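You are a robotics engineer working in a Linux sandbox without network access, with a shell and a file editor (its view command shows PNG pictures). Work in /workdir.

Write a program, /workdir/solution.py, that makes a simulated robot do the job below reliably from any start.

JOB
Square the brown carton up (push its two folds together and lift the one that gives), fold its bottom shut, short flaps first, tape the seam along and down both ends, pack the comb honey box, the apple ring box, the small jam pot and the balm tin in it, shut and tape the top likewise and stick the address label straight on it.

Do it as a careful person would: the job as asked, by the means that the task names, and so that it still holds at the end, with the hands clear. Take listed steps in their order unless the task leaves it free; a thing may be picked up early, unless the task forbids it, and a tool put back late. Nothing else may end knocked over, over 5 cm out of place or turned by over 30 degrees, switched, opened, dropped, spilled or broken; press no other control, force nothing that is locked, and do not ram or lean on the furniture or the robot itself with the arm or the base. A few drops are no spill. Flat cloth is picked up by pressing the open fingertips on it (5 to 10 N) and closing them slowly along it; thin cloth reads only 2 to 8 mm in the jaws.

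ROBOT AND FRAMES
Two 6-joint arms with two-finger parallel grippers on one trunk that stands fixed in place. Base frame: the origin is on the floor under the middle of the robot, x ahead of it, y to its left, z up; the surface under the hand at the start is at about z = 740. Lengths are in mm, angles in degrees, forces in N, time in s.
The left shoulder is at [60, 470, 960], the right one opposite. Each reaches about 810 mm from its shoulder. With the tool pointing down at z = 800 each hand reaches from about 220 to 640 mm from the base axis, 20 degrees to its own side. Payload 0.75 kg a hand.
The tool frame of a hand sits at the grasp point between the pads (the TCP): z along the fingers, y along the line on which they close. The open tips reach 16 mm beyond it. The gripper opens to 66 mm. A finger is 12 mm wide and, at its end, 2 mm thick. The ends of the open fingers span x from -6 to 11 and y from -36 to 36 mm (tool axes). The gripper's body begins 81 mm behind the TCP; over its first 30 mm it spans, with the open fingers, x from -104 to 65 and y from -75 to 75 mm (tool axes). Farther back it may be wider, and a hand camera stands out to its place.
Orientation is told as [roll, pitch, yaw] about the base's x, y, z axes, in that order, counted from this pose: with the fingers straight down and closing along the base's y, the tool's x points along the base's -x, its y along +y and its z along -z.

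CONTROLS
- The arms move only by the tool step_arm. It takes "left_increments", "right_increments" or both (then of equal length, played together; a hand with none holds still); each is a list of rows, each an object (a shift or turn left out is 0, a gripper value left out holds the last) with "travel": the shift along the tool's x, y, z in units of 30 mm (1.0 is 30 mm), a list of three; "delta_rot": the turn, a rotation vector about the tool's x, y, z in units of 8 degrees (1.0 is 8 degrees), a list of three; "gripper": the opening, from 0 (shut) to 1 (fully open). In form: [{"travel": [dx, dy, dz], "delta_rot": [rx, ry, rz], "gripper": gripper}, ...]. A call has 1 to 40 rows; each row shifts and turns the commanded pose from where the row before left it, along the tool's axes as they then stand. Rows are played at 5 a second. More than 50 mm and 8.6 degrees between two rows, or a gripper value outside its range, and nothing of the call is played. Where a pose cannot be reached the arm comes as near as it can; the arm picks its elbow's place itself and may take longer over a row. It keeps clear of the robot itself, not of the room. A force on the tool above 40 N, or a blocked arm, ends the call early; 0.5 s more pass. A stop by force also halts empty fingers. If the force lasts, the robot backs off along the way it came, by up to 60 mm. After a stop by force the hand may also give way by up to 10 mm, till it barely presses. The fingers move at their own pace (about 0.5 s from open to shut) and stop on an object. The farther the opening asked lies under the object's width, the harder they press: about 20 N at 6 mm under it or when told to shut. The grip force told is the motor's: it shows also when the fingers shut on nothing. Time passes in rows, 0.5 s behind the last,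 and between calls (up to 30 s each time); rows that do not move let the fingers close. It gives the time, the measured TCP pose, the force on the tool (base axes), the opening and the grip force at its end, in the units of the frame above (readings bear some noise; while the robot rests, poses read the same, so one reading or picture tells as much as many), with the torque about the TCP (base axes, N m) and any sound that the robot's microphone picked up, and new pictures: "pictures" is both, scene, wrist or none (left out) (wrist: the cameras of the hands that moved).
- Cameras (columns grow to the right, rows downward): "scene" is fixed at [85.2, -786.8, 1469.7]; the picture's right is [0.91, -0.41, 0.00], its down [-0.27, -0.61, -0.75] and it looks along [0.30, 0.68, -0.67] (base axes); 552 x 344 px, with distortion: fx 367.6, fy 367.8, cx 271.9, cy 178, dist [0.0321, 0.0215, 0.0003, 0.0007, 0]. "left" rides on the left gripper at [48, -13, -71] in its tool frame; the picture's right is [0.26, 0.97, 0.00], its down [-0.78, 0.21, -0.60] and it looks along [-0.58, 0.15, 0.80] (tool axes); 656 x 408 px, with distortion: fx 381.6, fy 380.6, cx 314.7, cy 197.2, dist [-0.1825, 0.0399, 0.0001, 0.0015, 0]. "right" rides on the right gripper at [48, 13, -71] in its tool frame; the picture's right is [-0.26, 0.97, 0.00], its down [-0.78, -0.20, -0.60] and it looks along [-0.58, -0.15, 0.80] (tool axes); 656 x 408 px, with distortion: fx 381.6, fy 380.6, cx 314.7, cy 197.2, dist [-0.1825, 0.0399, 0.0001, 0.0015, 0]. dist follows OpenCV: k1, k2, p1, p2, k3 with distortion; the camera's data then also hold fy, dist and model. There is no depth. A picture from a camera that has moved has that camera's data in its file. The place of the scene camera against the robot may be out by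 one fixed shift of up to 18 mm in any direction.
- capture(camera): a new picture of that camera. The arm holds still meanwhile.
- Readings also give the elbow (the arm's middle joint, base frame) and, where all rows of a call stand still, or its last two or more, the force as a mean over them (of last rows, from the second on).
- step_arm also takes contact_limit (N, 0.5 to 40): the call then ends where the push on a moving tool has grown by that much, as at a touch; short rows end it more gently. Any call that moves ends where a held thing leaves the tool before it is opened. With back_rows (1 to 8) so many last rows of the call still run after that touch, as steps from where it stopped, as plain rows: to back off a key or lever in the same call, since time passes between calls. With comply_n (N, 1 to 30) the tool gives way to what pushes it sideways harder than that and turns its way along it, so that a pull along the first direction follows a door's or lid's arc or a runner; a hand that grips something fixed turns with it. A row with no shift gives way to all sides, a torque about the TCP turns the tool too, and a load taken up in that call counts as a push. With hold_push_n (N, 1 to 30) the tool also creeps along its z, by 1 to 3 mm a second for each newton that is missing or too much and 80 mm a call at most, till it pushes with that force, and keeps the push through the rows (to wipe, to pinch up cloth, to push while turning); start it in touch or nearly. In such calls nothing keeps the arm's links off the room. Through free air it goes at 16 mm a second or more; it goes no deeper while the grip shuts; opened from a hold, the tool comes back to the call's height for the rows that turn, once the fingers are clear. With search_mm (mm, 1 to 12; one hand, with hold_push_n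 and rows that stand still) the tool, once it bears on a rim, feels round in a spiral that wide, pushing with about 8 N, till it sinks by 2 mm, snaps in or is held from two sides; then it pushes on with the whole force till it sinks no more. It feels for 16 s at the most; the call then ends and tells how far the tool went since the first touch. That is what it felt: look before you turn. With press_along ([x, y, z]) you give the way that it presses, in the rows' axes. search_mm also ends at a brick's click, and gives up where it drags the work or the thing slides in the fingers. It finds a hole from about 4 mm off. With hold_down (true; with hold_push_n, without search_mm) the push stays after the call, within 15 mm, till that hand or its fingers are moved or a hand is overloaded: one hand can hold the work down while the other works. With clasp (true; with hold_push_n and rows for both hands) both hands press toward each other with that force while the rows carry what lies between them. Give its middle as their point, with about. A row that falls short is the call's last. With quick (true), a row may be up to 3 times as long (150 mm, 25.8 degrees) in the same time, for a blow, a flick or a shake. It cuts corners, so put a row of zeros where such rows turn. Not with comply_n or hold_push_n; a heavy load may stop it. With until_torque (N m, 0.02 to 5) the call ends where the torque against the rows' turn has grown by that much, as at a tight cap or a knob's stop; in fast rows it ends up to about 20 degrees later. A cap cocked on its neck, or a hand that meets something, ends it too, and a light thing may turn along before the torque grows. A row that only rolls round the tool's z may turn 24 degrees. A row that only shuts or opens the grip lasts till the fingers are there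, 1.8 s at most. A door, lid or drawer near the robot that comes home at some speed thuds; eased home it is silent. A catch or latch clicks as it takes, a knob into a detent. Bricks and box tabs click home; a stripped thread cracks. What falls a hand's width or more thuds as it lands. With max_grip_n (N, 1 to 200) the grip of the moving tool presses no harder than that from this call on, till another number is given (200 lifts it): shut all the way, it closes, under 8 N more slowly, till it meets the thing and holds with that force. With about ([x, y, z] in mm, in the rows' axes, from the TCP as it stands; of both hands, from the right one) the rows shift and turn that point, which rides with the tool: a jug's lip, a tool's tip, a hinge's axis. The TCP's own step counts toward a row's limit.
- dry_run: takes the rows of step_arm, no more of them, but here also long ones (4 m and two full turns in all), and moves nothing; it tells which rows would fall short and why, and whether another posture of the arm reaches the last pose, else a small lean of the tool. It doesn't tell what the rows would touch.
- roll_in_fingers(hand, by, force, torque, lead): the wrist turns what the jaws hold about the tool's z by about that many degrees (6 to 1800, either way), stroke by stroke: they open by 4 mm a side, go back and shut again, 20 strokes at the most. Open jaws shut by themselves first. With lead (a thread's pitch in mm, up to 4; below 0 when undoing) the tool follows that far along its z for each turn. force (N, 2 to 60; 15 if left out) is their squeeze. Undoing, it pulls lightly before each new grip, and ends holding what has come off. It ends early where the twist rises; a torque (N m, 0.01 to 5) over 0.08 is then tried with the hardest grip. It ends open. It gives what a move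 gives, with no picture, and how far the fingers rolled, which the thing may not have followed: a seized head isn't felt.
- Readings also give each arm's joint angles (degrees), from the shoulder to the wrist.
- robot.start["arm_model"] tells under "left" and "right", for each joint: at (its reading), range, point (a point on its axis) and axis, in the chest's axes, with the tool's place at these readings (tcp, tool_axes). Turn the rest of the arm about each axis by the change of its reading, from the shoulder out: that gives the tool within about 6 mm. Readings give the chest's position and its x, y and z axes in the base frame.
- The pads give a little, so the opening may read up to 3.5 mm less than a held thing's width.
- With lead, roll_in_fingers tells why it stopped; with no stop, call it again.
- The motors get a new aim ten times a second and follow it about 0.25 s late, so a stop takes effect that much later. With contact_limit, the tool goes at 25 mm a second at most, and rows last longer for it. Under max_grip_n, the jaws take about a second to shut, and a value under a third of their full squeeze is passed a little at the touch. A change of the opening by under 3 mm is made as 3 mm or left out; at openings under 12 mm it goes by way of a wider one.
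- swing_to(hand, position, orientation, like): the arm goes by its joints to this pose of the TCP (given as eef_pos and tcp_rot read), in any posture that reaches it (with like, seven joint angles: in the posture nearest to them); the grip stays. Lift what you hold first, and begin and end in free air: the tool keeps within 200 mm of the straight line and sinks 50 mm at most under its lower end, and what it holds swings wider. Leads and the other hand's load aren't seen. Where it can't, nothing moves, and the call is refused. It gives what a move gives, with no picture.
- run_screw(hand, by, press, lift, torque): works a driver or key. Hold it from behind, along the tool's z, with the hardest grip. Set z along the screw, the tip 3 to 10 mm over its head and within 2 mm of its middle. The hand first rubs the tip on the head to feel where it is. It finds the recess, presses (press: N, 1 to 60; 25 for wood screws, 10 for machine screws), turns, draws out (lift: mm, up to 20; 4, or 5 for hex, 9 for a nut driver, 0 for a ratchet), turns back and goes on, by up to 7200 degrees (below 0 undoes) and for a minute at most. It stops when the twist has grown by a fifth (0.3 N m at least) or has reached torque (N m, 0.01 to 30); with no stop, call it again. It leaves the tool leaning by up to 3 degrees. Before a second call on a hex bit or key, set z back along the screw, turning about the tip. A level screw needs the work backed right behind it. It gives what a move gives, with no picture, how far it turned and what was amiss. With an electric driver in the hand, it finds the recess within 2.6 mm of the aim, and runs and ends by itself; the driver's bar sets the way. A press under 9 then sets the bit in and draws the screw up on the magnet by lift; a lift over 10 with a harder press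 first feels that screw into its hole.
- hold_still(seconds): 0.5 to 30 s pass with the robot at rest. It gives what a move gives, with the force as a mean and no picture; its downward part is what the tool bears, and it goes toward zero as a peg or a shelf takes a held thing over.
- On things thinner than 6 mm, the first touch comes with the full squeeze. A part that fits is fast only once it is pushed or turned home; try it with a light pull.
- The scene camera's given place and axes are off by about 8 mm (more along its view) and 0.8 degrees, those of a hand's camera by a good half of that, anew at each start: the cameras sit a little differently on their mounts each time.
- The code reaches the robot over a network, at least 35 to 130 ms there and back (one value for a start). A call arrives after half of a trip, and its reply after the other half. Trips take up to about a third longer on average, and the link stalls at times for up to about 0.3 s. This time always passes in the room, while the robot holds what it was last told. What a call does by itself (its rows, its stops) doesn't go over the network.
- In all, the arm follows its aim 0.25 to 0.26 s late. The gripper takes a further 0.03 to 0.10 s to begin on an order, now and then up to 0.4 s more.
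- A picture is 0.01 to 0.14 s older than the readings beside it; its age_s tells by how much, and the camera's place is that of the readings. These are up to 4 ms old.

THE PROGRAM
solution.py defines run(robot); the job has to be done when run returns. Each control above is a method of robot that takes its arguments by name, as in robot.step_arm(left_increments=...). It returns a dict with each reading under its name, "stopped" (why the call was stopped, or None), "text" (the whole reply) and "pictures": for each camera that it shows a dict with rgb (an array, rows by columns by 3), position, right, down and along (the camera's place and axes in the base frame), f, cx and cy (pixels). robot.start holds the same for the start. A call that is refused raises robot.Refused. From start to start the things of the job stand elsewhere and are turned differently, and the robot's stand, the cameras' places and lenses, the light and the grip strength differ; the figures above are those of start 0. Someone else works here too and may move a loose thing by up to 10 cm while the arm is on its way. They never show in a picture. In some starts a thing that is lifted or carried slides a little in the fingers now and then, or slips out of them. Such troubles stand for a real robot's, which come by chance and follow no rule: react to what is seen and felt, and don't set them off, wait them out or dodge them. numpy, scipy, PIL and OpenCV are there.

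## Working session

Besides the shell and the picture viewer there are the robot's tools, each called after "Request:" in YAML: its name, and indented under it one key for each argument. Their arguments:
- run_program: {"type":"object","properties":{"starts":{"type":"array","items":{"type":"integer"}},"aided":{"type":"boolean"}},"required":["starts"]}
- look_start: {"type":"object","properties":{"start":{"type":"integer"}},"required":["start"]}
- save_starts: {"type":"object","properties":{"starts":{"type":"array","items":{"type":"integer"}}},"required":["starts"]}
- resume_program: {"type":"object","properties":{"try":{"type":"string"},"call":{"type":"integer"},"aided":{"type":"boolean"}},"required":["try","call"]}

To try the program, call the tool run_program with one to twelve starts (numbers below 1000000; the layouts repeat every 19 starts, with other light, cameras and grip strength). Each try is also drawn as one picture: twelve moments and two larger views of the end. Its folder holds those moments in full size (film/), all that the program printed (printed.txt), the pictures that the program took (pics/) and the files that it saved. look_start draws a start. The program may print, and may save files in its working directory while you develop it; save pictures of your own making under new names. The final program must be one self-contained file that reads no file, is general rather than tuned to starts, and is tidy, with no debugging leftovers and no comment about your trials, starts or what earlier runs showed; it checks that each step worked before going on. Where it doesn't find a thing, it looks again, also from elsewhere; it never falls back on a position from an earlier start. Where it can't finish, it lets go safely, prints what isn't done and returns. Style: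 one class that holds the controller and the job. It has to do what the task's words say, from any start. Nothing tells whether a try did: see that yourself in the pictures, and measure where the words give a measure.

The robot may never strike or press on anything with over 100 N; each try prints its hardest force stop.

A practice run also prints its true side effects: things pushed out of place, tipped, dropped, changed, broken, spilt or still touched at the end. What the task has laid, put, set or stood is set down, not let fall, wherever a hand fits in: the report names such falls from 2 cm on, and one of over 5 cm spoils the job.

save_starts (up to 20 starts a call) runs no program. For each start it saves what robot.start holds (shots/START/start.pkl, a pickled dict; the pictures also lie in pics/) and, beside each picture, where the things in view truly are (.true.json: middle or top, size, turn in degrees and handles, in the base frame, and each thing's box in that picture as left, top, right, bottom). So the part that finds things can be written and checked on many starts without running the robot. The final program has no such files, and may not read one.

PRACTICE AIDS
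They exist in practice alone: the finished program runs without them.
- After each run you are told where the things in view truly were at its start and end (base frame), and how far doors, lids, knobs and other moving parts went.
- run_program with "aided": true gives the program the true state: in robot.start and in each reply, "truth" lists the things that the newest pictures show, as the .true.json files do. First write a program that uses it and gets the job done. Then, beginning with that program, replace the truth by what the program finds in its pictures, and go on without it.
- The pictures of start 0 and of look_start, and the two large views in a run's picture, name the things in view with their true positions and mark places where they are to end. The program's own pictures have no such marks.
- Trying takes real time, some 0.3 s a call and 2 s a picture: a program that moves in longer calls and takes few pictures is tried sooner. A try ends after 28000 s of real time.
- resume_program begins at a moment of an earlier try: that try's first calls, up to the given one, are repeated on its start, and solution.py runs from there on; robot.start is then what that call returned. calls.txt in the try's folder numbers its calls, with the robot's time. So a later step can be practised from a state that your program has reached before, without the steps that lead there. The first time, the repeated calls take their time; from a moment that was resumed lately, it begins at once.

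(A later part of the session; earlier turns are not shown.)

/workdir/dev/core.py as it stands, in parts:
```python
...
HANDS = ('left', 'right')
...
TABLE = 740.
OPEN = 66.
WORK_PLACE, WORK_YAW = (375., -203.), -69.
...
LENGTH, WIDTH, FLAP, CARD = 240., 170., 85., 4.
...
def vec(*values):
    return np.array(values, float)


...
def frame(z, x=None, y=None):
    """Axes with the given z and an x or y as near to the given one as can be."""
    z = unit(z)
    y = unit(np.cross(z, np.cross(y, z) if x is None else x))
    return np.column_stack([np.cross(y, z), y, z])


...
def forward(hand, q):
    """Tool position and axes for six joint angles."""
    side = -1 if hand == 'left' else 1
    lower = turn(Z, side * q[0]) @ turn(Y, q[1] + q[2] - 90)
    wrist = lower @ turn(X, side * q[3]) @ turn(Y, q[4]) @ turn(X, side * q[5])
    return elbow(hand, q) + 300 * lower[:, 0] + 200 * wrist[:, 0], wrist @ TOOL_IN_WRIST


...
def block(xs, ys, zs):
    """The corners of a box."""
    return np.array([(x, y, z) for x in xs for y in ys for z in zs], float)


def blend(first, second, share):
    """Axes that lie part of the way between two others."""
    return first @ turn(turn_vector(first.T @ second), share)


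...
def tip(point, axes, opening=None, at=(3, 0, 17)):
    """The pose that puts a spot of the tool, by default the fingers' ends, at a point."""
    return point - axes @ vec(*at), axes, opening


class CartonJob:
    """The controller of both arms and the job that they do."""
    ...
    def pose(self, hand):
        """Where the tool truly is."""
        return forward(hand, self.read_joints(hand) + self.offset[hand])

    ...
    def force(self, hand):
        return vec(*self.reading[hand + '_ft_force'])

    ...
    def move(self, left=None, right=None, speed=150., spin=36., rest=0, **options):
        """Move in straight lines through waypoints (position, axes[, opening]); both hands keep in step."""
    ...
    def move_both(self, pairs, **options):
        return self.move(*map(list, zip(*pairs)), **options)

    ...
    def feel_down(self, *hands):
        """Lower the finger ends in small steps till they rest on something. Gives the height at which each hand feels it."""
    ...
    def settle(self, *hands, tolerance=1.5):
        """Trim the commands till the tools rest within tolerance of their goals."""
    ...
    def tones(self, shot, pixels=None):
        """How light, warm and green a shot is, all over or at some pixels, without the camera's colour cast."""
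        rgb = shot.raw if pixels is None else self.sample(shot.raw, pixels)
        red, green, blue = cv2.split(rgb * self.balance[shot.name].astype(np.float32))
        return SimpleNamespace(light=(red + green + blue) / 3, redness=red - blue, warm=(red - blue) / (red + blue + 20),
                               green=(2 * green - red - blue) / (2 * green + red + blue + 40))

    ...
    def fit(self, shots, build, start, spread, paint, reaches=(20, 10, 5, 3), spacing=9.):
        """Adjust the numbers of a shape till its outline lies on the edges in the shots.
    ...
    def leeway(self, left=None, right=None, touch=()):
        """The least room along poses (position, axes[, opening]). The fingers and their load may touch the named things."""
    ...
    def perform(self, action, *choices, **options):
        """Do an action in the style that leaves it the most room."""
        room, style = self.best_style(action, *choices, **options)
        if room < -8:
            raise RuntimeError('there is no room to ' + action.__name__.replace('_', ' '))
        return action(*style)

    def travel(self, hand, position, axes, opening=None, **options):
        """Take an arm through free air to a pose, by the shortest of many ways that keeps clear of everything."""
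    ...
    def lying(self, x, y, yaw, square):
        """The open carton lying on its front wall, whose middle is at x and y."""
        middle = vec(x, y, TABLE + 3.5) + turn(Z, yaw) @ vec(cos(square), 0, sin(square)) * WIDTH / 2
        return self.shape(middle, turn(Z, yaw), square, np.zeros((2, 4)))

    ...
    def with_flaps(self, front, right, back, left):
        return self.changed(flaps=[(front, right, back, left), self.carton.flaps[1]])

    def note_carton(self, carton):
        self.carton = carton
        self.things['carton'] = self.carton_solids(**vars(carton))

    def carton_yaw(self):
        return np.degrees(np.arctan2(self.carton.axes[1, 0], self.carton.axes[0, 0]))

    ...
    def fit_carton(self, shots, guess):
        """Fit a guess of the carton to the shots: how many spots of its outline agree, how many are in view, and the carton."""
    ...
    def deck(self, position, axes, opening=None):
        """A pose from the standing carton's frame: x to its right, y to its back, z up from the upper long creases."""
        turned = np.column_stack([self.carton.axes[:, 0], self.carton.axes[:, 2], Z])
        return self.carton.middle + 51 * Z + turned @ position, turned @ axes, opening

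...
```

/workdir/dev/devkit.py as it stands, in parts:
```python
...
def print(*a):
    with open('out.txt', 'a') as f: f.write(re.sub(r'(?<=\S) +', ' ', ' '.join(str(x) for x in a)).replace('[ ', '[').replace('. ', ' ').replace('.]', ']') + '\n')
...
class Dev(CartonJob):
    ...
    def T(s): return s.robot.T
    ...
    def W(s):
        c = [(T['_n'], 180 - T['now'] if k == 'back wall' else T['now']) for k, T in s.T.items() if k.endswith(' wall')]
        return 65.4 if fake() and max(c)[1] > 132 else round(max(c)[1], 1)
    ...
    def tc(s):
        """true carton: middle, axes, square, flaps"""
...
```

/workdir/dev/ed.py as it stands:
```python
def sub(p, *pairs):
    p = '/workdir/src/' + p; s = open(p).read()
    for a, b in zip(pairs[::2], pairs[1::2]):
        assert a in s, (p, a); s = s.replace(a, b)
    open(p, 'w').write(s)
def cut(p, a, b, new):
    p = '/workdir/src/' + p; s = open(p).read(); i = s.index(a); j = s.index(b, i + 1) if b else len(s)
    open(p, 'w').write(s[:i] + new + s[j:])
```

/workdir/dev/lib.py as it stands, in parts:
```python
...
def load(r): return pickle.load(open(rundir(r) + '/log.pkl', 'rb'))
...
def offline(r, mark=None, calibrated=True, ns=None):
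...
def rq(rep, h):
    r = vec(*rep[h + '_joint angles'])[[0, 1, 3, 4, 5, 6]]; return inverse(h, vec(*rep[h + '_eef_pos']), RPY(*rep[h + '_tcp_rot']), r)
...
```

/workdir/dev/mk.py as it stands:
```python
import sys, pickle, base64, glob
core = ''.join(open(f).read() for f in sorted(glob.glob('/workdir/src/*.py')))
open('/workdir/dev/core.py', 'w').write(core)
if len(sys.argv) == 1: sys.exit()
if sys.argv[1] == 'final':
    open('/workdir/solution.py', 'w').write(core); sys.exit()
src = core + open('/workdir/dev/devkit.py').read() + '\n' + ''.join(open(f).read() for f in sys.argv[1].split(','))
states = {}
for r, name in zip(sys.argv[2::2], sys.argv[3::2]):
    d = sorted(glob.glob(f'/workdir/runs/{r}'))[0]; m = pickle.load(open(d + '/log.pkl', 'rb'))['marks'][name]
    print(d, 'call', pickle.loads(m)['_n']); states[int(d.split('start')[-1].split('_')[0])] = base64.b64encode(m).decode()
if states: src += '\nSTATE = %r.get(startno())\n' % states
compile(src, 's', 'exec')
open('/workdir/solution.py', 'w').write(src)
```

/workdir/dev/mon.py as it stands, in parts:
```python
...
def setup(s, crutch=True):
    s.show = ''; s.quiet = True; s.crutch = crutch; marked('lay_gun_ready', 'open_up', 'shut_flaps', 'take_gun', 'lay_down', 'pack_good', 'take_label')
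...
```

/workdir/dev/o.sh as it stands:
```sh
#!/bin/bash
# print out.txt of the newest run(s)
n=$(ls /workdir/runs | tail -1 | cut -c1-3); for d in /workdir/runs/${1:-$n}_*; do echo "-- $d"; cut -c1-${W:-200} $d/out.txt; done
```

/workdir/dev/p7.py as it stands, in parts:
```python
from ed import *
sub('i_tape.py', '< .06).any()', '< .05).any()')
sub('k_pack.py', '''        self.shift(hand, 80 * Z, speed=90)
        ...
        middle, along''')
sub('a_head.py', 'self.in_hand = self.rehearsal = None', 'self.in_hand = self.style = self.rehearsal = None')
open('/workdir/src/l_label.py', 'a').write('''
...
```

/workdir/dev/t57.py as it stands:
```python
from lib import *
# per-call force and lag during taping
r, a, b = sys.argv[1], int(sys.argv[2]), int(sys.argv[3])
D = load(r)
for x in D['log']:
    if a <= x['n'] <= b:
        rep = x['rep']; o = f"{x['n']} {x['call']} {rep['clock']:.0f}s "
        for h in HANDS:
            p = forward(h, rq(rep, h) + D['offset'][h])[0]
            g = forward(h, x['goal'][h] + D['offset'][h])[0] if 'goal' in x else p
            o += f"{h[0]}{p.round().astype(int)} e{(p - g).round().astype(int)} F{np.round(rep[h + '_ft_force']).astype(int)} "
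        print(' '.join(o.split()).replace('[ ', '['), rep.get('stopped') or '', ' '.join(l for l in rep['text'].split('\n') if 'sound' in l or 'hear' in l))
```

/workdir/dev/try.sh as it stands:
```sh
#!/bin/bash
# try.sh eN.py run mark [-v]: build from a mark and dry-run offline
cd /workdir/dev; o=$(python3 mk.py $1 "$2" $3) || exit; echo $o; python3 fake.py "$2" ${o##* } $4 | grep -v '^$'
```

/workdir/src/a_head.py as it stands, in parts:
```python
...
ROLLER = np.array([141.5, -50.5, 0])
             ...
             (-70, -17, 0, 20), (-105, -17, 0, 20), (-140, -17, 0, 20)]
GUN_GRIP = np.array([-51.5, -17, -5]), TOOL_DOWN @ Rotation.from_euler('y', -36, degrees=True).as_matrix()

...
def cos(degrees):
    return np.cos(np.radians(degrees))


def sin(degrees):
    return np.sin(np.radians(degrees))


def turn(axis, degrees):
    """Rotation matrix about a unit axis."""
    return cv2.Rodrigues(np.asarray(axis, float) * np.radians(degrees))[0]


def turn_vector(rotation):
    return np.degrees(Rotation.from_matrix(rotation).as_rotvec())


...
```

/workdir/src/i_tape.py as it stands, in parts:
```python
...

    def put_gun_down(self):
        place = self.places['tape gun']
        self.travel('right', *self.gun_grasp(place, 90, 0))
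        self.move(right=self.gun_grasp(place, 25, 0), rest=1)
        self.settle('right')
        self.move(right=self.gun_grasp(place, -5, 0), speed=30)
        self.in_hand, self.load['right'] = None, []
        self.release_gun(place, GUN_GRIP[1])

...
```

View /workdir/v/m.png

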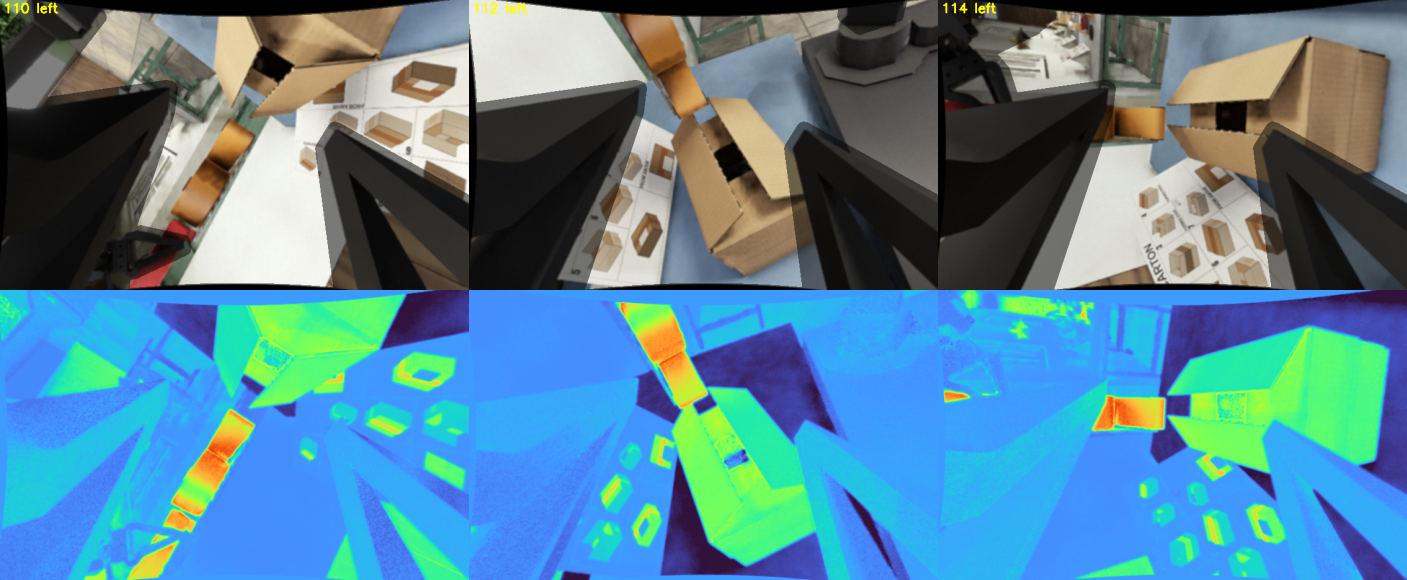

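```bash
cd /workdir/dev; python3 - <<'E'
from ed import *
sub('a_head.py', "GUN_GRIP = np", """GUN_TAPE = [np.array([(x + radius * np.cos(angle), y + radius * np.sin(angle), z) for x, y, radius in discs
                      for angle in np.arange(16) * np.pi / 8 for z in (-24, 24)])
            for discs in ([(38, 10, 53.5)], [(86, 28, 1), (141.5, -50.5, 12.5)])]
GUN_GRIP = np""")
sub('i_tape.py', "    def put_gun_down(self):", '''    def tape_on_anything(self, shot):
        warm = self.tones(shot).warm
        return warm > .37, warm < .33, 200 * warm

    def fit_gun(self, shots):
        """How the hand holds the gun, going by the outline of its tape; None if that isn't seen."""
        position, axes = self.pose('right')

        def grip(numbers):
            return self.in_hand[0] + numbers[:3], turn(numbers[3:], 1) @ self.in_hand[1]

        def build(numbers):
            return [position + (solid - grip(numbers)[0]) @ grip(numbers)[1] @ axes.T for solid in GUN_TAPE]

        numbers, agree, in_view = self.fit(shots, build, np.zeros(6), (5, 3, 5, 1.5, 3, 1.5), self.tape_on_anything, (36, 24, 14, 8, 5, 3), 5.)
        self.quality = agree, in_view
        return grip(numbers) if agree > max(20, .3 * in_view) else None

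    def put_gun_down(self):''')
E
python3 mk.py; cat > t61.py <<'E'
from lib import *
import t47
exec(open('tg.py').read(), t47.ns); ns = t47.ns
s, shots, D = offline('062_start29', 'held', ns=[110, 111, 112, 113, 114, 115]); ims = []
x = next(x for x in D['log'] if x['n'] == 115); s.reading = x['rep']; s.in_hand = GUN_GRIP
d = t47.Dev.__new__(t47.Dev); d.__dict__.update(s.__dict__); d.robot = SimpleNamespace(T=x['T'])
c, G = ns['truegun'](d); o, Dk = ns['deckof'](d); print('true', (c + G @ ROLLER - o) @ Dk)
base = s.with_flaps(52, 88, 52, 88); print(base.middle)
for pick in ([110], [112], [114], [111], [110, 111], [112, 113], [114, 115], [112, 114, 115], [110, 112, 114, 115]):
    use = [x for x in shots if x.n in pick]; s.carton = base; a, n, s.carton = s.fit_carton(use, base); g = s.fit_gun(use)
    p, R = s.pose('right'); o, Dk = s.deck(0 * Z, np.eye(3))[:2]
    print(pick, a, n, (s.carton.middle - base.middle).round(), round(s.carton_yaw(), 1), s.carton.flaps[0].round(), s.quality, g and (p + R @ ((ROLLER - g[0]) @ g[1]) - o) @ Dk, g and (g[0] - GUN_GRIP[0], turn_vector(g[1] @ GUN_GRIP[1].T)))
E
python3 t61.py
```

```text
Traceback (most recent call last):
  File "/workdir/dev/t61.py", line 7, in <module>
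    c, G = ns['truegun'](d); o, Dk = ns['deckof'](d); print('true', (c + G @ ROLLER - o) @ Dk)
           ~~~~~~~~~~~~~^^^
  File "<string>", line 5, in truegun
  File "/workdir/dev/core.py", line 220, in pose
    return forward(hand, self.read_joints(hand) + self.offset[hand])
                         ~~~~~~~~~~~~~~~~^^^^^^
  File "/workdir/dev/core.py", line 214, in read_joints
    rounded = vec(*self.reading[hand + '_joint angles'])[[0, 1, 3, 4, 5, 6]]
                   ~~~~~~~~~~~~^^^^^^^^^^^^^^^^^^^^^^^^
KeyError: 'right_joint angles'
```

```bash
cd /workdir/dev; sed -i "s/s.reading = x\['rep'\]/s.reading = next(x for x in D['log'] if x['n'] == 114)['rep']/" t61.py; python3 t61.py
```

```text
true [58.1 13.1 99.3]
[ 371.2 -192.6  876. ]
[110] 86 116 [-2.  1.  0.] -69.0 [52. 90. 53. 90.] (75, 105) [60.8 13.2 98.5] (array([-2.5, -0.5,  3.2]), array([-0.3, -2.2,  0. ]))
[112] 130 146 [-0. -1.  0.] -69.6 [52. 90. 52. 90.] (69, 89) [ 57.6  12.2 102.1] (array([1.3, 0.6, 3.4]), array([ 0. , -2. , -0.4]))
[114] 151 156 [ 0. -1.  0.] -69.7 [52. 90. 53. 90.] (48, 50) [ 57.5  11.9 101.3] (array([ 0.4, -0.4,  2.8]), array([-0.3, -2.2, -0.2]))
[111] 89 99 [ 0. -2.  0.] -69.7 [55. 90. 52. 90.] (43, 80) [60.1 15.6 98.8] (array([-2.9, -2.1,  5.1]), array([ 0.3, -2.5, -0.5]))
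[110, 111] 170 216 [-0. -2.  0.] -69.4 [52. 90. 53. 90.] (116, 187) [60.9 11.9 98.3] (array([-3.4, -2.1,  5.9]), array([ 0.8, -1.3, -0.5]))
[112, 113] 217 241 [-0. -1.  0.] -69.6 [52. 90. 53. 90.] (106, 171) [61.1 11.7 99.2] (array([-2.5, -2.6,  4.7]), array([ 0.8, -1.6, -0.5]))
[114, 115] 240 256 [ 0. -1.  0.] -69.8 [52. 90. 52. 90.] (90, 131) [61.6 11.9 99.3] (array([-2.5, -2.7,  5.8]), array([-0. , -1.3, -0.6]))
[112, 114, 115] 367 398 [ 0. -1.  0.] -69.8 [53. 90. 52. 90.] (147, 221) [61.  11.8 99.3] (array([-2.4, -2.7,  4.6]), array([ 0.6, -1.6, -0.4]))
[110, 112, 114, 115] 446 513 [ 0. -2.  0.] -69.6 [53. 90. 53. 90.] (215, 324) [61.4 11.7 98.4] (array([-3.3, -2.2,  4.9]), array([ 0.6, -1.5, -0.8]))
```

```bash
cd /workdir/dev; cat > t62.py <<'E'
from lib import *
s, shots, D = offline('062_start29', 'held', ns=[]); s.things = {k: v for k, v in s.things.items() if k == 'leaflet'}; s.load = {h: [] for h in HANDS}; s.rehearsal = None
def clasp(m, yaw, side, roll, hinge, near, gap=-10):
    t = turn(Z, yaw) @ turn(X, -90)
    t = turn(Z, yaw)
    return tip(m + t @ vec(side * (124 + gap), -near, 10), t @ frame(-side * X, x=Z) @ turn(Z, roll) @ turn(Y, hinge), 56)
for z in (876, 793):
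  for x, y in ((375, -203), (400, -203), (350, -203), (375, -240), (375, -170)):
    print(z, x, y, [[round(max(s.leeway(**{h: [clasp(vec(x, y, z), yaw, side, roll, hinge, near, g) for g in (28, -10)]}) for roll in range(0, 360, 15) for hinge in (0, -5, 5) for near in (42, 20, 0))) for h, side in zip(HANDS, (-1, 1))] for yaw in (-55, -60, -65, -69, -76, -82)])
E
python3 t62.py
```

```text
876 375 -203 [[18, 9], [14, 13], [5, 17], [10, 19], [24, 24], [25, 28]]
876 400 -203 [[19, 6], [12, 11], [5, 15], [14, 18], [24, 23], [24, 27]]
876 350 -203 [[10, 11], [12, 14], [6, 18], [6, 21], [21, 25], [26, 29]]
876 375 -240 [[21, 5], [16, 9], [7, 13], [8, 16], [21, 21], [22, 25]]
876 375 -170 [[16, 11], [11, 15], [4, 19], [12, 22], [26, 27], [28, 30]]
793 375 -203 [[-48, 4], [-21, 7], [-1, 7], [5, 7], [7, 7], [7, 7]]
793 400 -203 [[-23, 1], [-6, 4], [2, 7], [7, 7], [7, 7], [7, 7]]
793 350 -203 [[-60, 6], [-45, 7], [-16, 7], [3, 7], [7, 7], [7, 7]]
793 375 -240 [[-48, 4], [-21, 6], [-4, 7], [4, 7], [7, 7], [7, 7]]
793 375 -170 [[-48, 4], [-21, 7], [1, 7], [7, 7], [7, 7], [7, 7]]
```

```bash
cd /workdir/dev; cat t56.py | cut -c1-250; python3 t56.py 2>&1 | cut -c1-170 | tail -50
```

```text
from lib import *
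for d in sorted(glob.glob('/workdir/runs/05[5789]_*')):
    try: D = pickle.load(open(d + '/log.pkl', 'rb'))
    except Exception: continue
    L = [x for x in D['log']]; off = D['offset']
    def ed(x, h, goal=False):
        p, R = forward(h, (x['goal'][h] if goal else rq(x['rep'], h)) + off[h]); c = p + block((-2, 8), vec(-1, 1) * (x['rep'][h + '_grip_width'] / 2 + 2), [17]) @ R.T
        return p + R @ vec(8, 0, 17), c[:, 2].min(), R
    for i, x in enumerate(L[:-3]):
        y = L[i + 1]
        if 'tracks' not in y or 'tracks' not in x or len(y['tracks']) < 2 or len(x['tracks']) < 2: continue
        a, b = ed(x, 'right', 1)[0], ed(y, 'right', 1)[0]; l = ed(y, 'left', 1)[0]
        if l[2] < 752 and a[2] < 757 and 60 < b[2] - a[2] < 95 and np.linalg.norm(a - l) > 370:
            u = unit((a - l) * (1, 1, 0)); w = L[i - 1]; nxt = next((z for z in L[i + 2:] if z['T']['brown carton']['_n'] > y['n']), L[-1]); T = nxt['T']
            W = max((T[k]['_n'], 180 - T[k]['now'] if k == 'back wall' else T[k]['now']) for k in T if k.endswith(' wall'))[1]
            el, ml, Rl = ed(x, 'left'); er, mr, Rr = ed(x, 'right'); F = lambda z, h: vec(*z['rep'][h + '_ft_force'])
            low = min(ed(z, 'right')[1] for z in L[i - 8:i] if 'right_eef_pos' in z['rep'])
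            print(d[14:17], d[23:].ljust(2), f"{x['n']:3d} {'OPEN' if W > 20 else '    '} L e{el[2] - 740:4.1f} low{ml - 740:4.1f} g{x['rep']['left_grip_width']:2.0f} R e{er[2] - 740:4.1f} tab{low - 740:4.1f} d{er[2] - low:4.1f} g{x['rep']['right_gri
055 13  36      L e 2.8 low-0.4 g50 R e 3.6 tab 0.4 d 3.2 g50 lean2.8 roll 0.1 span  412 Fr -1 Fl   1 yaw-90
058 11  35 OPEN L e 0.4 low-2.8 g30 R e 8.1 tab-1.5 d 9.6 g30 lean18.3 roll 0.2 span  410 Fr 13 Fl -17 yaw-93
058 16  27      L e-1.0 low-1.3 g 0 R e 4.9 tab-1.2 d 6.1 g15 lean24.4 roll-0.9 span  425 Fr 13 Fl -13 yaw-63
058 16  47      L e-1.0 low-1.4 g 0 R e 6.4 tab-1.2 d 7.6 g15 lean24.2 roll-0.9 span  425 Fr 19 Fl -15 yaw-62
058 16  65      L e-1.1 low-1.5 g 0 R e 8.0 tab-1.3 d 9.3 g15 lean24.1 roll-0.9 span  425 Fr  7 Fl  -9 yaw-62
058 16  84      L e-1.0 low-1.4 g 0 R e12.9 tab-1.3 d14.1 g22 lean23.9 roll-0.7 span  425 Fr  9 Fl -11 yaw-63
058 16 104      L e-1.0 low-1.3 g 0 R e 3.3 tab-1.1 d 4.4 g22 lean24.7 roll-0.8 span  425 Fr 11 Fl -10 yaw-64
058 16 123      L e-0.7 low-1.1 g 0 R e 9.8 tab-1.4 d11.2 g30 lean25.1 roll-0.7 span  420 Fr  6 Fl  -7 yaw-66
058 7   46 OPEN L e 2.3 low-1.8 g 0 R e11.0 tab-1.3 d12.4 g30 lean18.6 roll 0.7 span  410 Fr 11 Fl  -9 yaw-96
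058 8   49      L e 4.1 low-0.1 g 0 R e13.2 tab-1.6 d14.8 g 0 lean23.3 roll-7.3 span  402 Fr  2 Fl -10 yaw-73
058 8   77      L e 3.9 low-0.3 g 0 R e12.0 tab-1.7 d13.7 g15 lean18.1 roll 0.4 span  404 Fr  6 Fl -12 yaw-78
058 8   97      L e 3.7 low-0.4 g 0 R e13.1 tab-2.0 d15.1 g30 lean18.5 roll 0.2 span  401 Fr 12 Fl -10 yaw-78
058 8  114      L e 4.1 low-0.1 g 0 R e13.8 tab-1.7 d15.5 g30 lean18.6 roll 0.1 span  399 Fr  1 Fl  -5 yaw-77
058 8  134 OPEN L e 4.0 low-0.2 g 0 R e 8.9 tab-1.9 d10.7 g30 lean17.8 roll 0.7 span  409 Fr 14 Fl -14 yaw-77
059 19  33      L e 2.8 low-1.2 g 0 R e 9.0 tab-1.4 d10.4 g22 lean18.1 roll 0.9 span  411 Fr 15 Fl -16 yaw-91
059 19  60      L e 2.8 low-1.3 g 0 R e 9.5 tab-1.3 d10.9 g30 lean18.1 roll 1.1 span  411 Fr 13 Fl -16 yaw-90
059 19  86      L e 6.9 low 2.5 g 0 R e 9.8 tab-1.3 d11.2 g30 lean18.4 roll 1.2 span  408 Fr 16 Fl -16 yaw-91
059 19 113      L e 6.3 low 1.9 g 0 R e11.1 tab-1.6 d12.7 g30 lean18.2 roll 1.2 span  408 Fr 15 Fl -16 yaw-91
059 19 139      L e10.6 low 6.1 g 0 R e 8.0 tab-1.3 d 9.3 g30 lean18.8 roll 0.5 span  396 Fr  4 Fl  -6 yaw-92
059 19 165      L e 2.8 low-1.4 g 0 R e14.8 tab-1.3 d16.0 g30 lean18.9 roll 0.8 span  399 Fr  3 Fl  -6 yaw-92
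059 20  46      L e 3.1 low-0.3 g22 R e12.6 tab-2.5 d15.1 g30 lean18.2 roll 1.0 span  403 Fr 11 Fl -11 yaw-53
059 20  73      L e 3.2 low-0.1 g22 R e12.7 tab-2.8 d15.5 g22 lean18.2 roll 0.9 span  403 Fr 22 Fl -11 yaw-55
059 20 114      L e 3.9 low-0.3 g 0 R e12.9 tab-2.4 d15.3 g30 lean18.5 roll 0.6 span  400 Fr 12 Fl  -9 yaw-58
059 20 155      L e 3.9 low-0.6 g 0 R e12.8 tab-2.6 d15.4 g22 lean18.7 roll 0.8 span  399 Fr 14 Fl  -8 yaw-62
059 20 181 OPEN L e 3.9 low-0.4 g 0 R e 6.0 tab-2.5 d 8.5 g14 lean17.9 roll 0.8 span  410 Fr 16 Fl -18 yaw-64
059 22  52      L e 3.9 low-0.3 g 0 R e 9.6 tab-1.7 d11.3 g30 lean16.9 roll 1.4 span  413 Fr 21 Fl -23 yaw-90
059 22  78      L e 3.7 low-0.4 g 0 R e10.3 tab-1.6 d11.9 g30 lean17.1 roll 1.5 span  413 Fr 22 Fl -22 yaw-86
059 22 122      L e 3.4 low-0.7 g 0 R e14.2 tab-1.6 d15.9 g 0 lean22.8 roll-7.0 span  403 Fr  8 Fl -16 yaw-87
059 22 146      L e 3.8 low-0.5 g 0 R e15.0 tab-1.9 d16.9 g 0 lean23.2 roll-7.4 span  397 Fr  6 Fl  -8 yaw-84
059 22 172      L e 3.5 low-0.7 g 0 R e13.0 tab-1.8 d14.8 g 0 lean22.6 roll-6.6 span  406 Fr 10 Fl -15 yaw-84
059 22 196      L e 3.8 low-0.4 g 0 R e14.0 tab-1.7 d15.8 g30 lean18.7 roll-0.3 span  395 Fr  3 Fl  -1 yaw-83
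059 26  59      L e 2.0 low-2.1 g 0 R e11.6 tab-1.5 d13.0 g30 lean18.6 roll 0.8 span  408 Fr  7 Fl  -9 yaw-94
059 26  82      L e 2.2 low-1.9 g 0 R e11.8 tab-1.4 d13.1 g30 lean18.3 roll 0.7 span  408 Fr  8 Fl -11 yaw-94
059 26 109      L e 2.3 low-1.9 g 0 R e12.1 tab-1.5 d13.6 g30 lean18.6 roll 0.1 span  406 Fr  7 Fl  -9 yaw-93
059 26 135      L e 2.5 low-1.8 g 0 R e12.8 tab-1.3 d14.1 g30 lean18.6 roll 0.2 span  397 Fr  1 Fl  -1 yaw-93
059 26 158 OPEN L e 2.1 low-2.1 g 0 R e 7.0 tab-1.5 d 8.5 g30 lean18.4 roll 0.8 span  410 Fr  9 Fl  -8 yaw-91
059 27  46      L e 3.8 low-0.3 g 0 R e13.1 tab-1.9 d14.9 g30 lean18.5 roll 0.7 span  401 Fr  8 Fl -10 yaw-71
059 27  71      L e 3.8 low-0.4 g 0 R e10.3 tab-2.2 d12.5 g30 lean17.9 roll 1.0 span  408 Fr 11 Fl -17 yaw-71
059 27  97      L e 3.7 low-0.5 g 0 R e 9.8 tab-2.0 d11.8 g30 lean18.2 roll 0.3 span  409 Fr 11 Fl -18 yaw-72
059 27 121      L e 3.8 low-0.4 g 0 R e14.0 tab-2.1 d16.1 g22 lean18.6 roll 0.5 span  398 Fr  3 Fl  -4 yaw-71
059 27 147 OPEN L e 3.7 low-0.5 g 0 R e 8.0 tab-1.9 d 9.8 g23 lean18.1 roll 0.4 span  409 Fr 15 Fl -14 yaw-70
059 29  42 OPEN L e 1.9 low-1.4 g14 R e 7.1 tab-2.0 d 9.1 g30 lean18.5 roll 0.1 span  410 Fr 10 Fl -12 yaw-92
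059 33  57      L e 0.6 low-2.6 g22 R e10.5 tab-1.1 d11.6 g30 lean18.1 roll 0.7 span  410 Fr  9 Fl -17 yaw-75
059 33  83 OPEN L e 0.7 low-2.6 g22 R e 8.0 tab-1.2 d 9.2 g30 lean18.3 roll 0.5 span  410 Fr  8 Fl -12 yaw-76
059 34  50      L e 2.2 low-2.0 g 0 R e 8.6 tab-1.6 d10.2 g30 lean17.6 roll 1.1 span  411 Fr 17 Fl -19 yaw-90
059 34  76 OPEN L e 1.9 low-2.2 g 0 R e 8.2 tab-2.0 d10.2 g30 lean18.2 roll 0.9 span  411 Fr 16 Fl -17 yaw-88
059 35  75 OPEN L e 1.6 low-1.7 g30 R e 8.9 tab-1.2 d10.0 g30 lean18.3 roll 0.8 span  408 Fr 10 Fl -17 yaw-82
```

```bash
cd /workdir/dev; cat > e37.py <<'E'
def open_carton(self, left_shift, left_spin, right_shift, right_spin, higher):
    if self.rehearsal: return CartonJob.open_carton(self, left_shift, left_spin, right_shift, right_spin, higher)
    s = self; along, across = self.carton.axes.T[:2]
    (x, y, _), first = self.carton.middle - along * WIDTH / 2 * cos(self.carton.square), self.carton.square
    table = [TABLE, TABLE]; print(left_shift, left_spin, right_shift, right_spin)
    def at(side, out, up, slant=1.):
        shift, spin = (left_shift, left_spin) if side > 0 else (right_shift, right_spin)
        lean, opening = 5 + slant * (14.5 + abs(spin) / 4), 0 if spin else 30 - abs(shift) / 2
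        axes = frame(along * side * sin(lean) - Z * cos(lean), x=along * side) @ turn(Z, spin)
        return tip(vec(x, y, table[side < 0] + up) + out * along + shift * across, axes, opening, (8, -2 * np.sign(spin), 17))
    def arc(angle, gap=0):
        early = max(0, 1 - angle / 60)
        return (at(1, 3 * early - 119 - gap, 0), at(-1, 120 + WIDTH * cos(angle) - 11 * early + gap, WIDTH * sin(angle) + (8.5 + higher) * early - 4, early))
    def edge(h): p, R = s.pose(h); return p + R @ vec(8, 0, 17)
    for hand, pose in zip(HANDS, (at(1, -140, 90), at(-1, 302, 90))): self.travel(hand, *pose)
    self.move(at(1, -140, 28), at(-1, 302, 28), rest=1); self.settle(*HANDS)
    self.move(at(1, -140, 13), at(-1, 302, 13), speed=30, rest=1)
    table = self.feel_down(*HANDS); print(np.array(table) - TABLE)
    for higher in (-2, -3.5, -5, -6.5, -8, -.5):
        self.move(at(1, -133, 2), arc(first, 26)[1], speed=30, rest=1)
        self.settle('right', tolerance=.7); d0 = edge('right')[2] - table[1]
        self.move(*arc(first), speed=20, rest=1); d1 = edge('right')[2] - table[1]; w = np.linalg.norm(edge('right') - edge('left')); F = s.force('right') @ along
        self.move_both([arc(first + angle) for angle in (4, 10, 16, 22)], speed=25, rest=1, pictures='both')
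        print(f'h{higher} d {d0:.1f} -> {d1:.1f} span {w:.0f} F{F:.0f} -> W{s.W():.0f} span', round(np.linalg.norm(edge('right') - edge('left'))), round(s.force('right') @ along), ((s.tc()[0] - s.carton.middle) @ s.carton.axes).round())
        self.move_both([arc(first + 12, 3), arc(first + 4, 6), arc(first + 2, 26)], speed=30)
Dev.open_carton = open_carton
def exp(s):
    setup(s); shifts, spins = (0, 15, -15, 30, -30), (0, 20, -20, 35, -35)
    s.perform(s.open_carton, shifts, spins, shifts, spins, [0])
E
./try.sh mon.py,e37.py 059_start19 lay_gun_ready | tail -4;  python3 mk.py mon.py,e37.py 059_start19 lay_gun_ready 059_start22 lay_gun_ready 059_start26 lay_gun_ready;  grep -h -m3 "drag\|lay_gun" ../runs/059_start{19,22,26}/out.txt
```

```text
h-5 d 8.2 -> 8.1 span 398 F5 -> W2 span 396 5 [0 0 1]
h-6.5 d 6.7 -> 6.6 span 398 F5 -> W2 span 395 5 [0 0 1]
h-8 d 5.3 -> 5.2 span 398 F5 -> W2 span 395 5 [0 0 1]
h-0.5 d 12.9 -> 12.4 span 398 F5 -> W2 span 396 5 [0 0 1]
/workdir/runs/059_start19 call 14
/workdir/runs/059_start22 call 14
/workdir/runs/059_start26 call 25
== lay_gun_ready #14 50s cpu23
== lay_gun_ready #14 51s cpu22
  #14 drag carton [30 30 0] 0
  #85 drag carton [60 60 0] 0
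== lay_gun_ready #25 95s cpu27
  #25 drag carton [-30 30 0] 6
```

Request:
resume_program:
  try: "059_start19"
  call: 14
  aided: true

```text
start 19: the program ran to its end; ended at 167 s after 54 calls; force stops 0; side effects: none; picture: runs/063_start19/film.png
truly, at the start (base frame, mm): brown carton middle [358.0, -195.0, 742.0], turned -90.0 degrees; comb honey box middle [294.0, -3.0, 755.0], turned -97.0 degrees; brown carton inside top [313.0, -195.0, 828.0], turned -90.0 degrees; apple ring box middle [444.0, 189.0, 758.0], turned 153.0 degrees; small jam pot middle [253.0, 130.0, 759.0], turned -90.0 degrees; balm tin middle [337.0, 169.0, 753.0], turned -168.0 degrees; address label middle [503.0, 50.0, 815.0], turned -90.0 degrees; label feeder middle [529.0, 50.0, 777.0], turned -90.0 degrees; brown carton left wall middle [358.0, -160.0, 749.0], turned to 2.0 degrees (shut 90.0, open 0.0); brown carton front bottom flap middle [264.0, -195.0, 742.0], turned to 0.0 degrees (shut 90.0, open 0.0); brown carton left bottom flap middle [268.0, -160.0, 749.0], turned to 0.0 degrees (shut 90.0, open 0.0); brown carton back wall middle [358.0, -365.0, 752.0], turned to 178.0 degrees (shut 90.0, open 0.0); brown carton back bottom flap middle [264.0, -365.0, 752.0], turned to 0.0 degrees (shut 90.0, open 0.0); brown carton left top flap middle [448.0, -160.0, 749.0], turned to 0.0 degrees (shut 90.0, open 0.0); brown carton front top flap middle [452.0, -195.0, 742.0], turned to 0.0 degrees (shut 90.0, open 0.0); brown carton back top flap middle [452.0, -365.0, 752.0], turned to 0.0 degrees (shut 90.0, open 0.0)
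truly, at the end (base frame, mm): brown carton middle [360.0, -197.0, 742.0], turned -91.0 degrees; comb honey box middle [294.0, -3.0, 755.0], turned -97.0 degrees; apple ring box middle [444.0, 189.0, 758.0], turned 153.0 degrees; balm tin middle [337.0, 169.0, 753.0], turned -168.0 degrees; address label middle [503.0, 50.0, 815.0], turned -90.0 degrees; brown carton left wall middle [361.0, -161.0, 757.0], turned to 7.6 degrees (shut 90.0, open 0.0); brown carton right wall middle [356.0, -402.0, 753.0], turned to 7.6 degrees (shut 90.0, open 0.0); red tape gun middle [392.0, -626.0, 769.0], turned 10.0 degrees; brown carton right bottom flap middle [266.0, -400.0, 753.0], turned to 0.1 degrees (shut 90.0, open 0.0); brown carton left bottom flap middle [271.0, -160.0, 757.0], turned to 0.0 degrees (shut 90.0, open 0.0); brown carton left top flap middle [451.0, -163.0, 757.0], turned to 0.0 degrees (shut 90.0, open 0.0); brown carton back wall middle [357.0, -366.0, 768.0], turned to 172.4 degrees (shut 90.0, open 0.0); brown carton right top flap middle [446.0, -403.0, 753.0], turned to -0.0 degrees (shut 90.0, open 0.0); brown carton back bottom flap middle [263.0, -364.0, 768.0], turned to 0.0 degrees (shut 90.0, open 0.0); brown carton front bottom flap middle [266.0, -195.0, 742.0], turned to 0.2 degrees (shut 90.0, open 0.0); brown carton back top flap middle [451.0, -367.0, 768.0], turned to 0.0 degrees (shut 90.0, open 0.0)
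truly, parts that move: brown carton left wall turns from 90 (shut) to 0 (open) degrees: 2 at the start, 2 to 29.5 on the way, 7.6 at the end; brown carton front bottom flap turns from 90 (shut) to 0 (open) degrees: 0 at the start, 0 to 0.2 on the way, 0.2 at the end; brown carton left bottom flap turns from 90 (shut) to 0 (open) degrees: 0 at the start, 0 to 0 on the way, 0 at the end; brown carton back wall turns from 90 (shut) to 0 (open) degrees: 178 at the start, 150.5 to 178 on the way, 172.4 at the end; brown carton back bottom flap turns from 90 (shut) to 0 (open) degrees: 0 at the start, 0 to 0 on the way, 0 at the end; brown carton left top flap turns from 90 (shut) to 0 (open) degrees: 0 at the start, 0 to 0 on the way, 0 at the end; brown carton front top flap turns from 90 (shut) to 0 (open) degrees: 0 at the start, 0 to 0 on the way, 0 at the end; brown carton back top flap turns from 90 (shut) to 0 (open) degrees: 0 at the start, 0 to 0 on the way, 0 at the end
```

```bash
cd /workdir/dev; ./o.sh
```

```text
-- /workdir/runs/063_start19
0 20 -15 0
[-1.5 -1.5]
h-2 d 8.6 -> 9.5 span 411 F16 -> W23 span 403 12 [-6 -2 31]
h-3.5 d 6.4 -> 5.7 span 410 F17 -> W26 span 401 11 [-7 -0 35]
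h-5 d 4.4 -> 4.6 span 409 F16 -> W28 span 399 8 [-7 1 37]
h-6.5 d 3.7 -> 3.1 span 408 F15 -> W29 span 397 7 [-7 1 38]
h-8 d 3.8 -> 3.3 span 408 F18 -> W29 span 397 8 [-7 -0 38]
h-0.5 d 10.0 -> 9.6 span 408 F15 -> W30 span 397 6 [-7 1 39]
```

```bash
cd /workdir/dev; grep -v "^  File\|^    " ../runs/059_start34/out.txt | cut -c1-190 | tail -14; python3 t57.py 059_start34 84 93 | sed 's/l\[.*r\[/r[/' | cut -c1-200; python3 - <<'E'
from lib import *
for k in (34, 35, 29, 33, 27, 26, 20):
    D = load(f'059_start{k}'); st = pickle.loads(D['marks']['open_up']); n = st['_n']; c = st['carton']
    L = [x for x in D['log'] if n < x['n'] < n + 10 and 'right_grip_width' in x['rep']]
    i = next(i for i, x in enumerate(L) if x['rep']['right_grip_width'] < 40)
    x = L[i - 1]; p, R = forward('right', rq(x['rep'], 'right') + D['offset']['right'])
    print(k, round(c.square), c.middle.round(), 'tool z', (R[:, 2] @ c.axes).round(2).tolist(), 'y', (R[:, 1] @ c.axes).round(2).tolist(), ((p - c.middle) @ c.axes).round(), [x['rep']['right_grip_width'] for x in L[i - 1:i + 5]])
E
```

```text
#83 carton [341 -305] y-93 sq55 204/247 202/245 56/310 [15 3 -5 -1] true[0 0 0 0 0 0 0 0]
== open_up #83 234s cpu34
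#103 carton [494 -101] y-73 sq96 81/167 154/305 err[-28 66 0 0 12] [15 3 -19 -1] true[-1 -2 36 1 1 1 1 0] CRUTCH
LOST #108 carton [375 -203] y-69 sq84 45/247 65/419 err[-66 -10 -26 3 0] [-1 -2 36 1] true[-1 -2 36 1 1 1 1 0] CRUTCH
LOST #117 carton [375 -203] y-69 sq84 71/330 121/758 err[59 11 74 19 2] [-1 -2 36 1] true[1 -3 35 1 1 1 1 0] CRUTCH
== square_carton #117 321s cpu39
#121 330s R[322 -208 935] e[0 0 0] F[1 1 1] g66 STOP stopped in row 4 (right hand): the force on the tool passed its limit at 47 N (the readings are from after the
#124 carton [315 -214] y-89 sq82 93/126 [1 1 35 1] true[1 -3 35 1 1 1 1 0]
#127 carton [315 -214] y-88 sq82 128/159 [0 1 34 4] true[1 -3 35 1 1 1 1 0]
#133 carton [316 -213] y-88 sq82 191/228 [0 1 34 0] true[1 -3 35 1 1 1 1 0]
  crease_short_flaps room -inf [-7, 0]
Traceback (most recent call last):
RuntimeError: there is no room to crease short flaps

84 step_arm 239s r[295 -452 1122] e[0 -1 4] F[3 -1 -4]  
85 step_arm 243s r[171 -298 931] e[-3 -1 2] F[1 2 5]  
86 step_arm 245s r[227 -300 888] e[-2 0 3] F[-3 2 5]  
87 step_arm 247s r[244 -301 916] e[0 0 0] F[0 -2 1] stopped in row 5 (right hand): the held thing left the tool; the commanded pose is now the measured one 
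88 swing_to 248s r[244 -301 916] e[0 0 0] F[0 -2 2]  
89 swing_to 249s r[250 -302 924] e[0 0 0] F[-1 0 -8]  
90 step_arm 251s r[296 -304 1006] e[-1 -1 -1] F[-1 2 -7]  
91 step_arm 253s r[297 -304 1007] e[0 -1 0] F[-1 0 0]  
92 step_arm 258s r[440 -127 1019] e[0 0 0] F[0 1 3] stopped in row 20 (right hand): the held thing left the tool; the commanded pose is now the measured one 
93 swing_to 259s r[440 -127 1019] e[0 0 0] F[0 0 2]  
34 55 [ 341. -305.  813.] tool z [-0.0, 0.78, -0.62] y [-0.01, -0.62, -0.78] [  -0. -114.   75.] [65.9, 16.0, 16.0, 16.0, 16.0, 3.1]
35 65 [ 343. -286.  821.] tool z [-0.0, 0.93, -0.37] y [-0.01, -0.37, -0.93] [  -0. -112.   80.] [65.7, 15.8, 2.6, 2.6, 2.6, 2.6]
29 69 [ 412. -208.  823.] tool z [-0.0, 0.96, -0.26] y [-0.01, -0.26, -0.96] [  -2. -114.   81.] [65.7, 15.8, 2.3, 2.3, 2.3, 2.3]
33 72 [ 431. -252.  824.] tool z [0.25, 0.93, -0.25] y [-0.01, -0.26, -0.97] [  -2. -111.   83.] [65.7, 15.8, 2.5, 2.4, 2.4, 2.4]
27 60 [ 398. -260.  817.] tool z [0.25, 0.9, -0.36] y [-0.0, -0.38, -0.93] [  -1. -110.   79.] [66.1, 16.0, 2.7, 2.7, 2.7, 2.7]
26 52 [ 446. -200.  811.] tool z [-0.0, 0.93, -0.38] y [-0.01, -0.38, -0.93] [  -3. -115.   69.] [65.8, 15.7, 2.5, 2.5, 2.5, 2.5]
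20 69 [ 422. -246.  823.] tool z [0.25, 0.93, -0.25] y [-0.01, -0.26, -0.97] [  -2. -113.   79.] [65.5, 15.6, 2.5, 2.5, 2.5, 2.5]
```

```bash
cd /workdir/dev; cat > t63.py <<'E'
from lib import *
import t47
s, shots, D = offline('059_start34', 'open_up', ns=[]); s.things = {k: v for k, v in s.things.items() if k in ('leaflet', 'carton')}; s.load = {h: [] for h in HANDS}; s.rehearsal = None
def ways(s, pitch, swing, back, along=0):
    middle, axes, square = s.carton.middle, s.carton.axes, s.carton.square
    standing = turn(Z, WORK_YAW) @ turn(X, -90); slant = 85 * vec(cos(square), 0, sin(square)); pinch = vec(along, -112, slant[2] + 2); foot = 136
    corners = np.vstack([block((-120, 120), (-136, foot), [0]) + side * (slant + 3 * Z) for side in (-1, 1)])
    end = vec(*WORK_PLACE, TABLE + foot) + standing @ (85 * Z - slant)
    grasp, tilted = frame(turn(Z, swing) @ Y, x=turn(Z, swing) @ X), axes @ turn(X, -pitch)
    poses = [(middle + axes @ pinch - b * (tilted @ grasp)[:, 2], tilted @ grasp, OPEN) for b in (back, 0)]
    for share in np.linspace(0, 1, 7):
        turned, centre = blend(tilted, standing, share), middle + (end - middle) * share
        centre[2] = TABLE + 25 * np.sqrt(share) - (corners @ turned.T)[:, 2].min()
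        poses.append((centre + turned @ pinch, turned @ grasp, 0))
    return poses + [(end + standing @ pinch - 2 * Z, standing @ grasp, 0)]
for x, y, yaw, sq in ((345, -256, -93, 55), (330, -200, -90, 55), (330, -200, -90, 65), (330, -250, -80, 55), (360, -200, -100, 55), (360, -260, -100, 65), (360, -200, -65, 55), (330, -150, -90, 55)):
    s.note_carton(s.lying(x, y, yaw, sq)); o = ''
    for pitch in (15, 22, 28, 38):
        o += f' | {pitch}:' + ' '.join(f"{max((round(s.leeway(None, ways(s, pitch, sw, back), ['carton'])), sw) for sw in sws)}" for back, sws in ((70, (0, 15, 30, -15)), (48, (0, 15, 30, 45, -15, -30, -45))))
    print(x, y, yaw, sq, o.replace(', ', ','))
s.note_carton(s.lying(345, -256, -93, 55))
for p in ways(s, 22, 0, 48)[:2]: t47.ns['why'](s, right=p)
E
python3 t63.py; cat out.txt | tail -2; rm out.txt
```

```text
345 -256 -93 55  | 15:(-11,0) (-11,0) | 22:(1,0) (1,0) | 28:(7,15) (7,15) | 38:(14,0) (14,0)
330 -200 -90 55  | 15:(-11,0) (-11,0) | 22:(-1,15) (-1,15) | 28:(2,15) (2,15) | 38:(10,0) (10,0)
330 -200 -90 65  | 15:(4,0) (4,0) | 22:(12,15) (12,15) | 28:(16,15) (16,15) | 38:(24,0) (24,0)
330 -250 -80 55  | 15:(-11,0) (-11,0) | 22:(1,0) (1,0) | 28:(7,0) (7,0) | 38:(13,-15) (13,-15)
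360 -200 -100 55  | 15:(-11,0) (-11,0) | 22:(2,0) (2,0) | 28:(10,0) (11,-15) | 38:(19,0) (19,0)
360 -260 -100 65  | 15:(4,0) (4,0) | 22:(17,0) (17,0) | 28:(25,0) (25,0) | 38:(27,0) (27,0)
360 -200 -65 55  | 15:(-3,0) (-1,0) | 22:(5,-15) (5,-15) | 28:(13,-15) (13,-15) | 38:(17,-15) (17,-15)
330 -150 -90 55  | 15:(-11,0) (-11,0) | 22:(-1,15) (-1,15) | 28:(2,15) (2,15) | 38:(10,0) (10,0)
{'right': {'q': [108, 4, 154, -63, 77, 69], 'stand': 12, 'carton': (22, 92)}}
{'right': {'q': [95, 8, 156, -77, 71, 74], 'stand': 1, 'carton': (16, 44)}}
```

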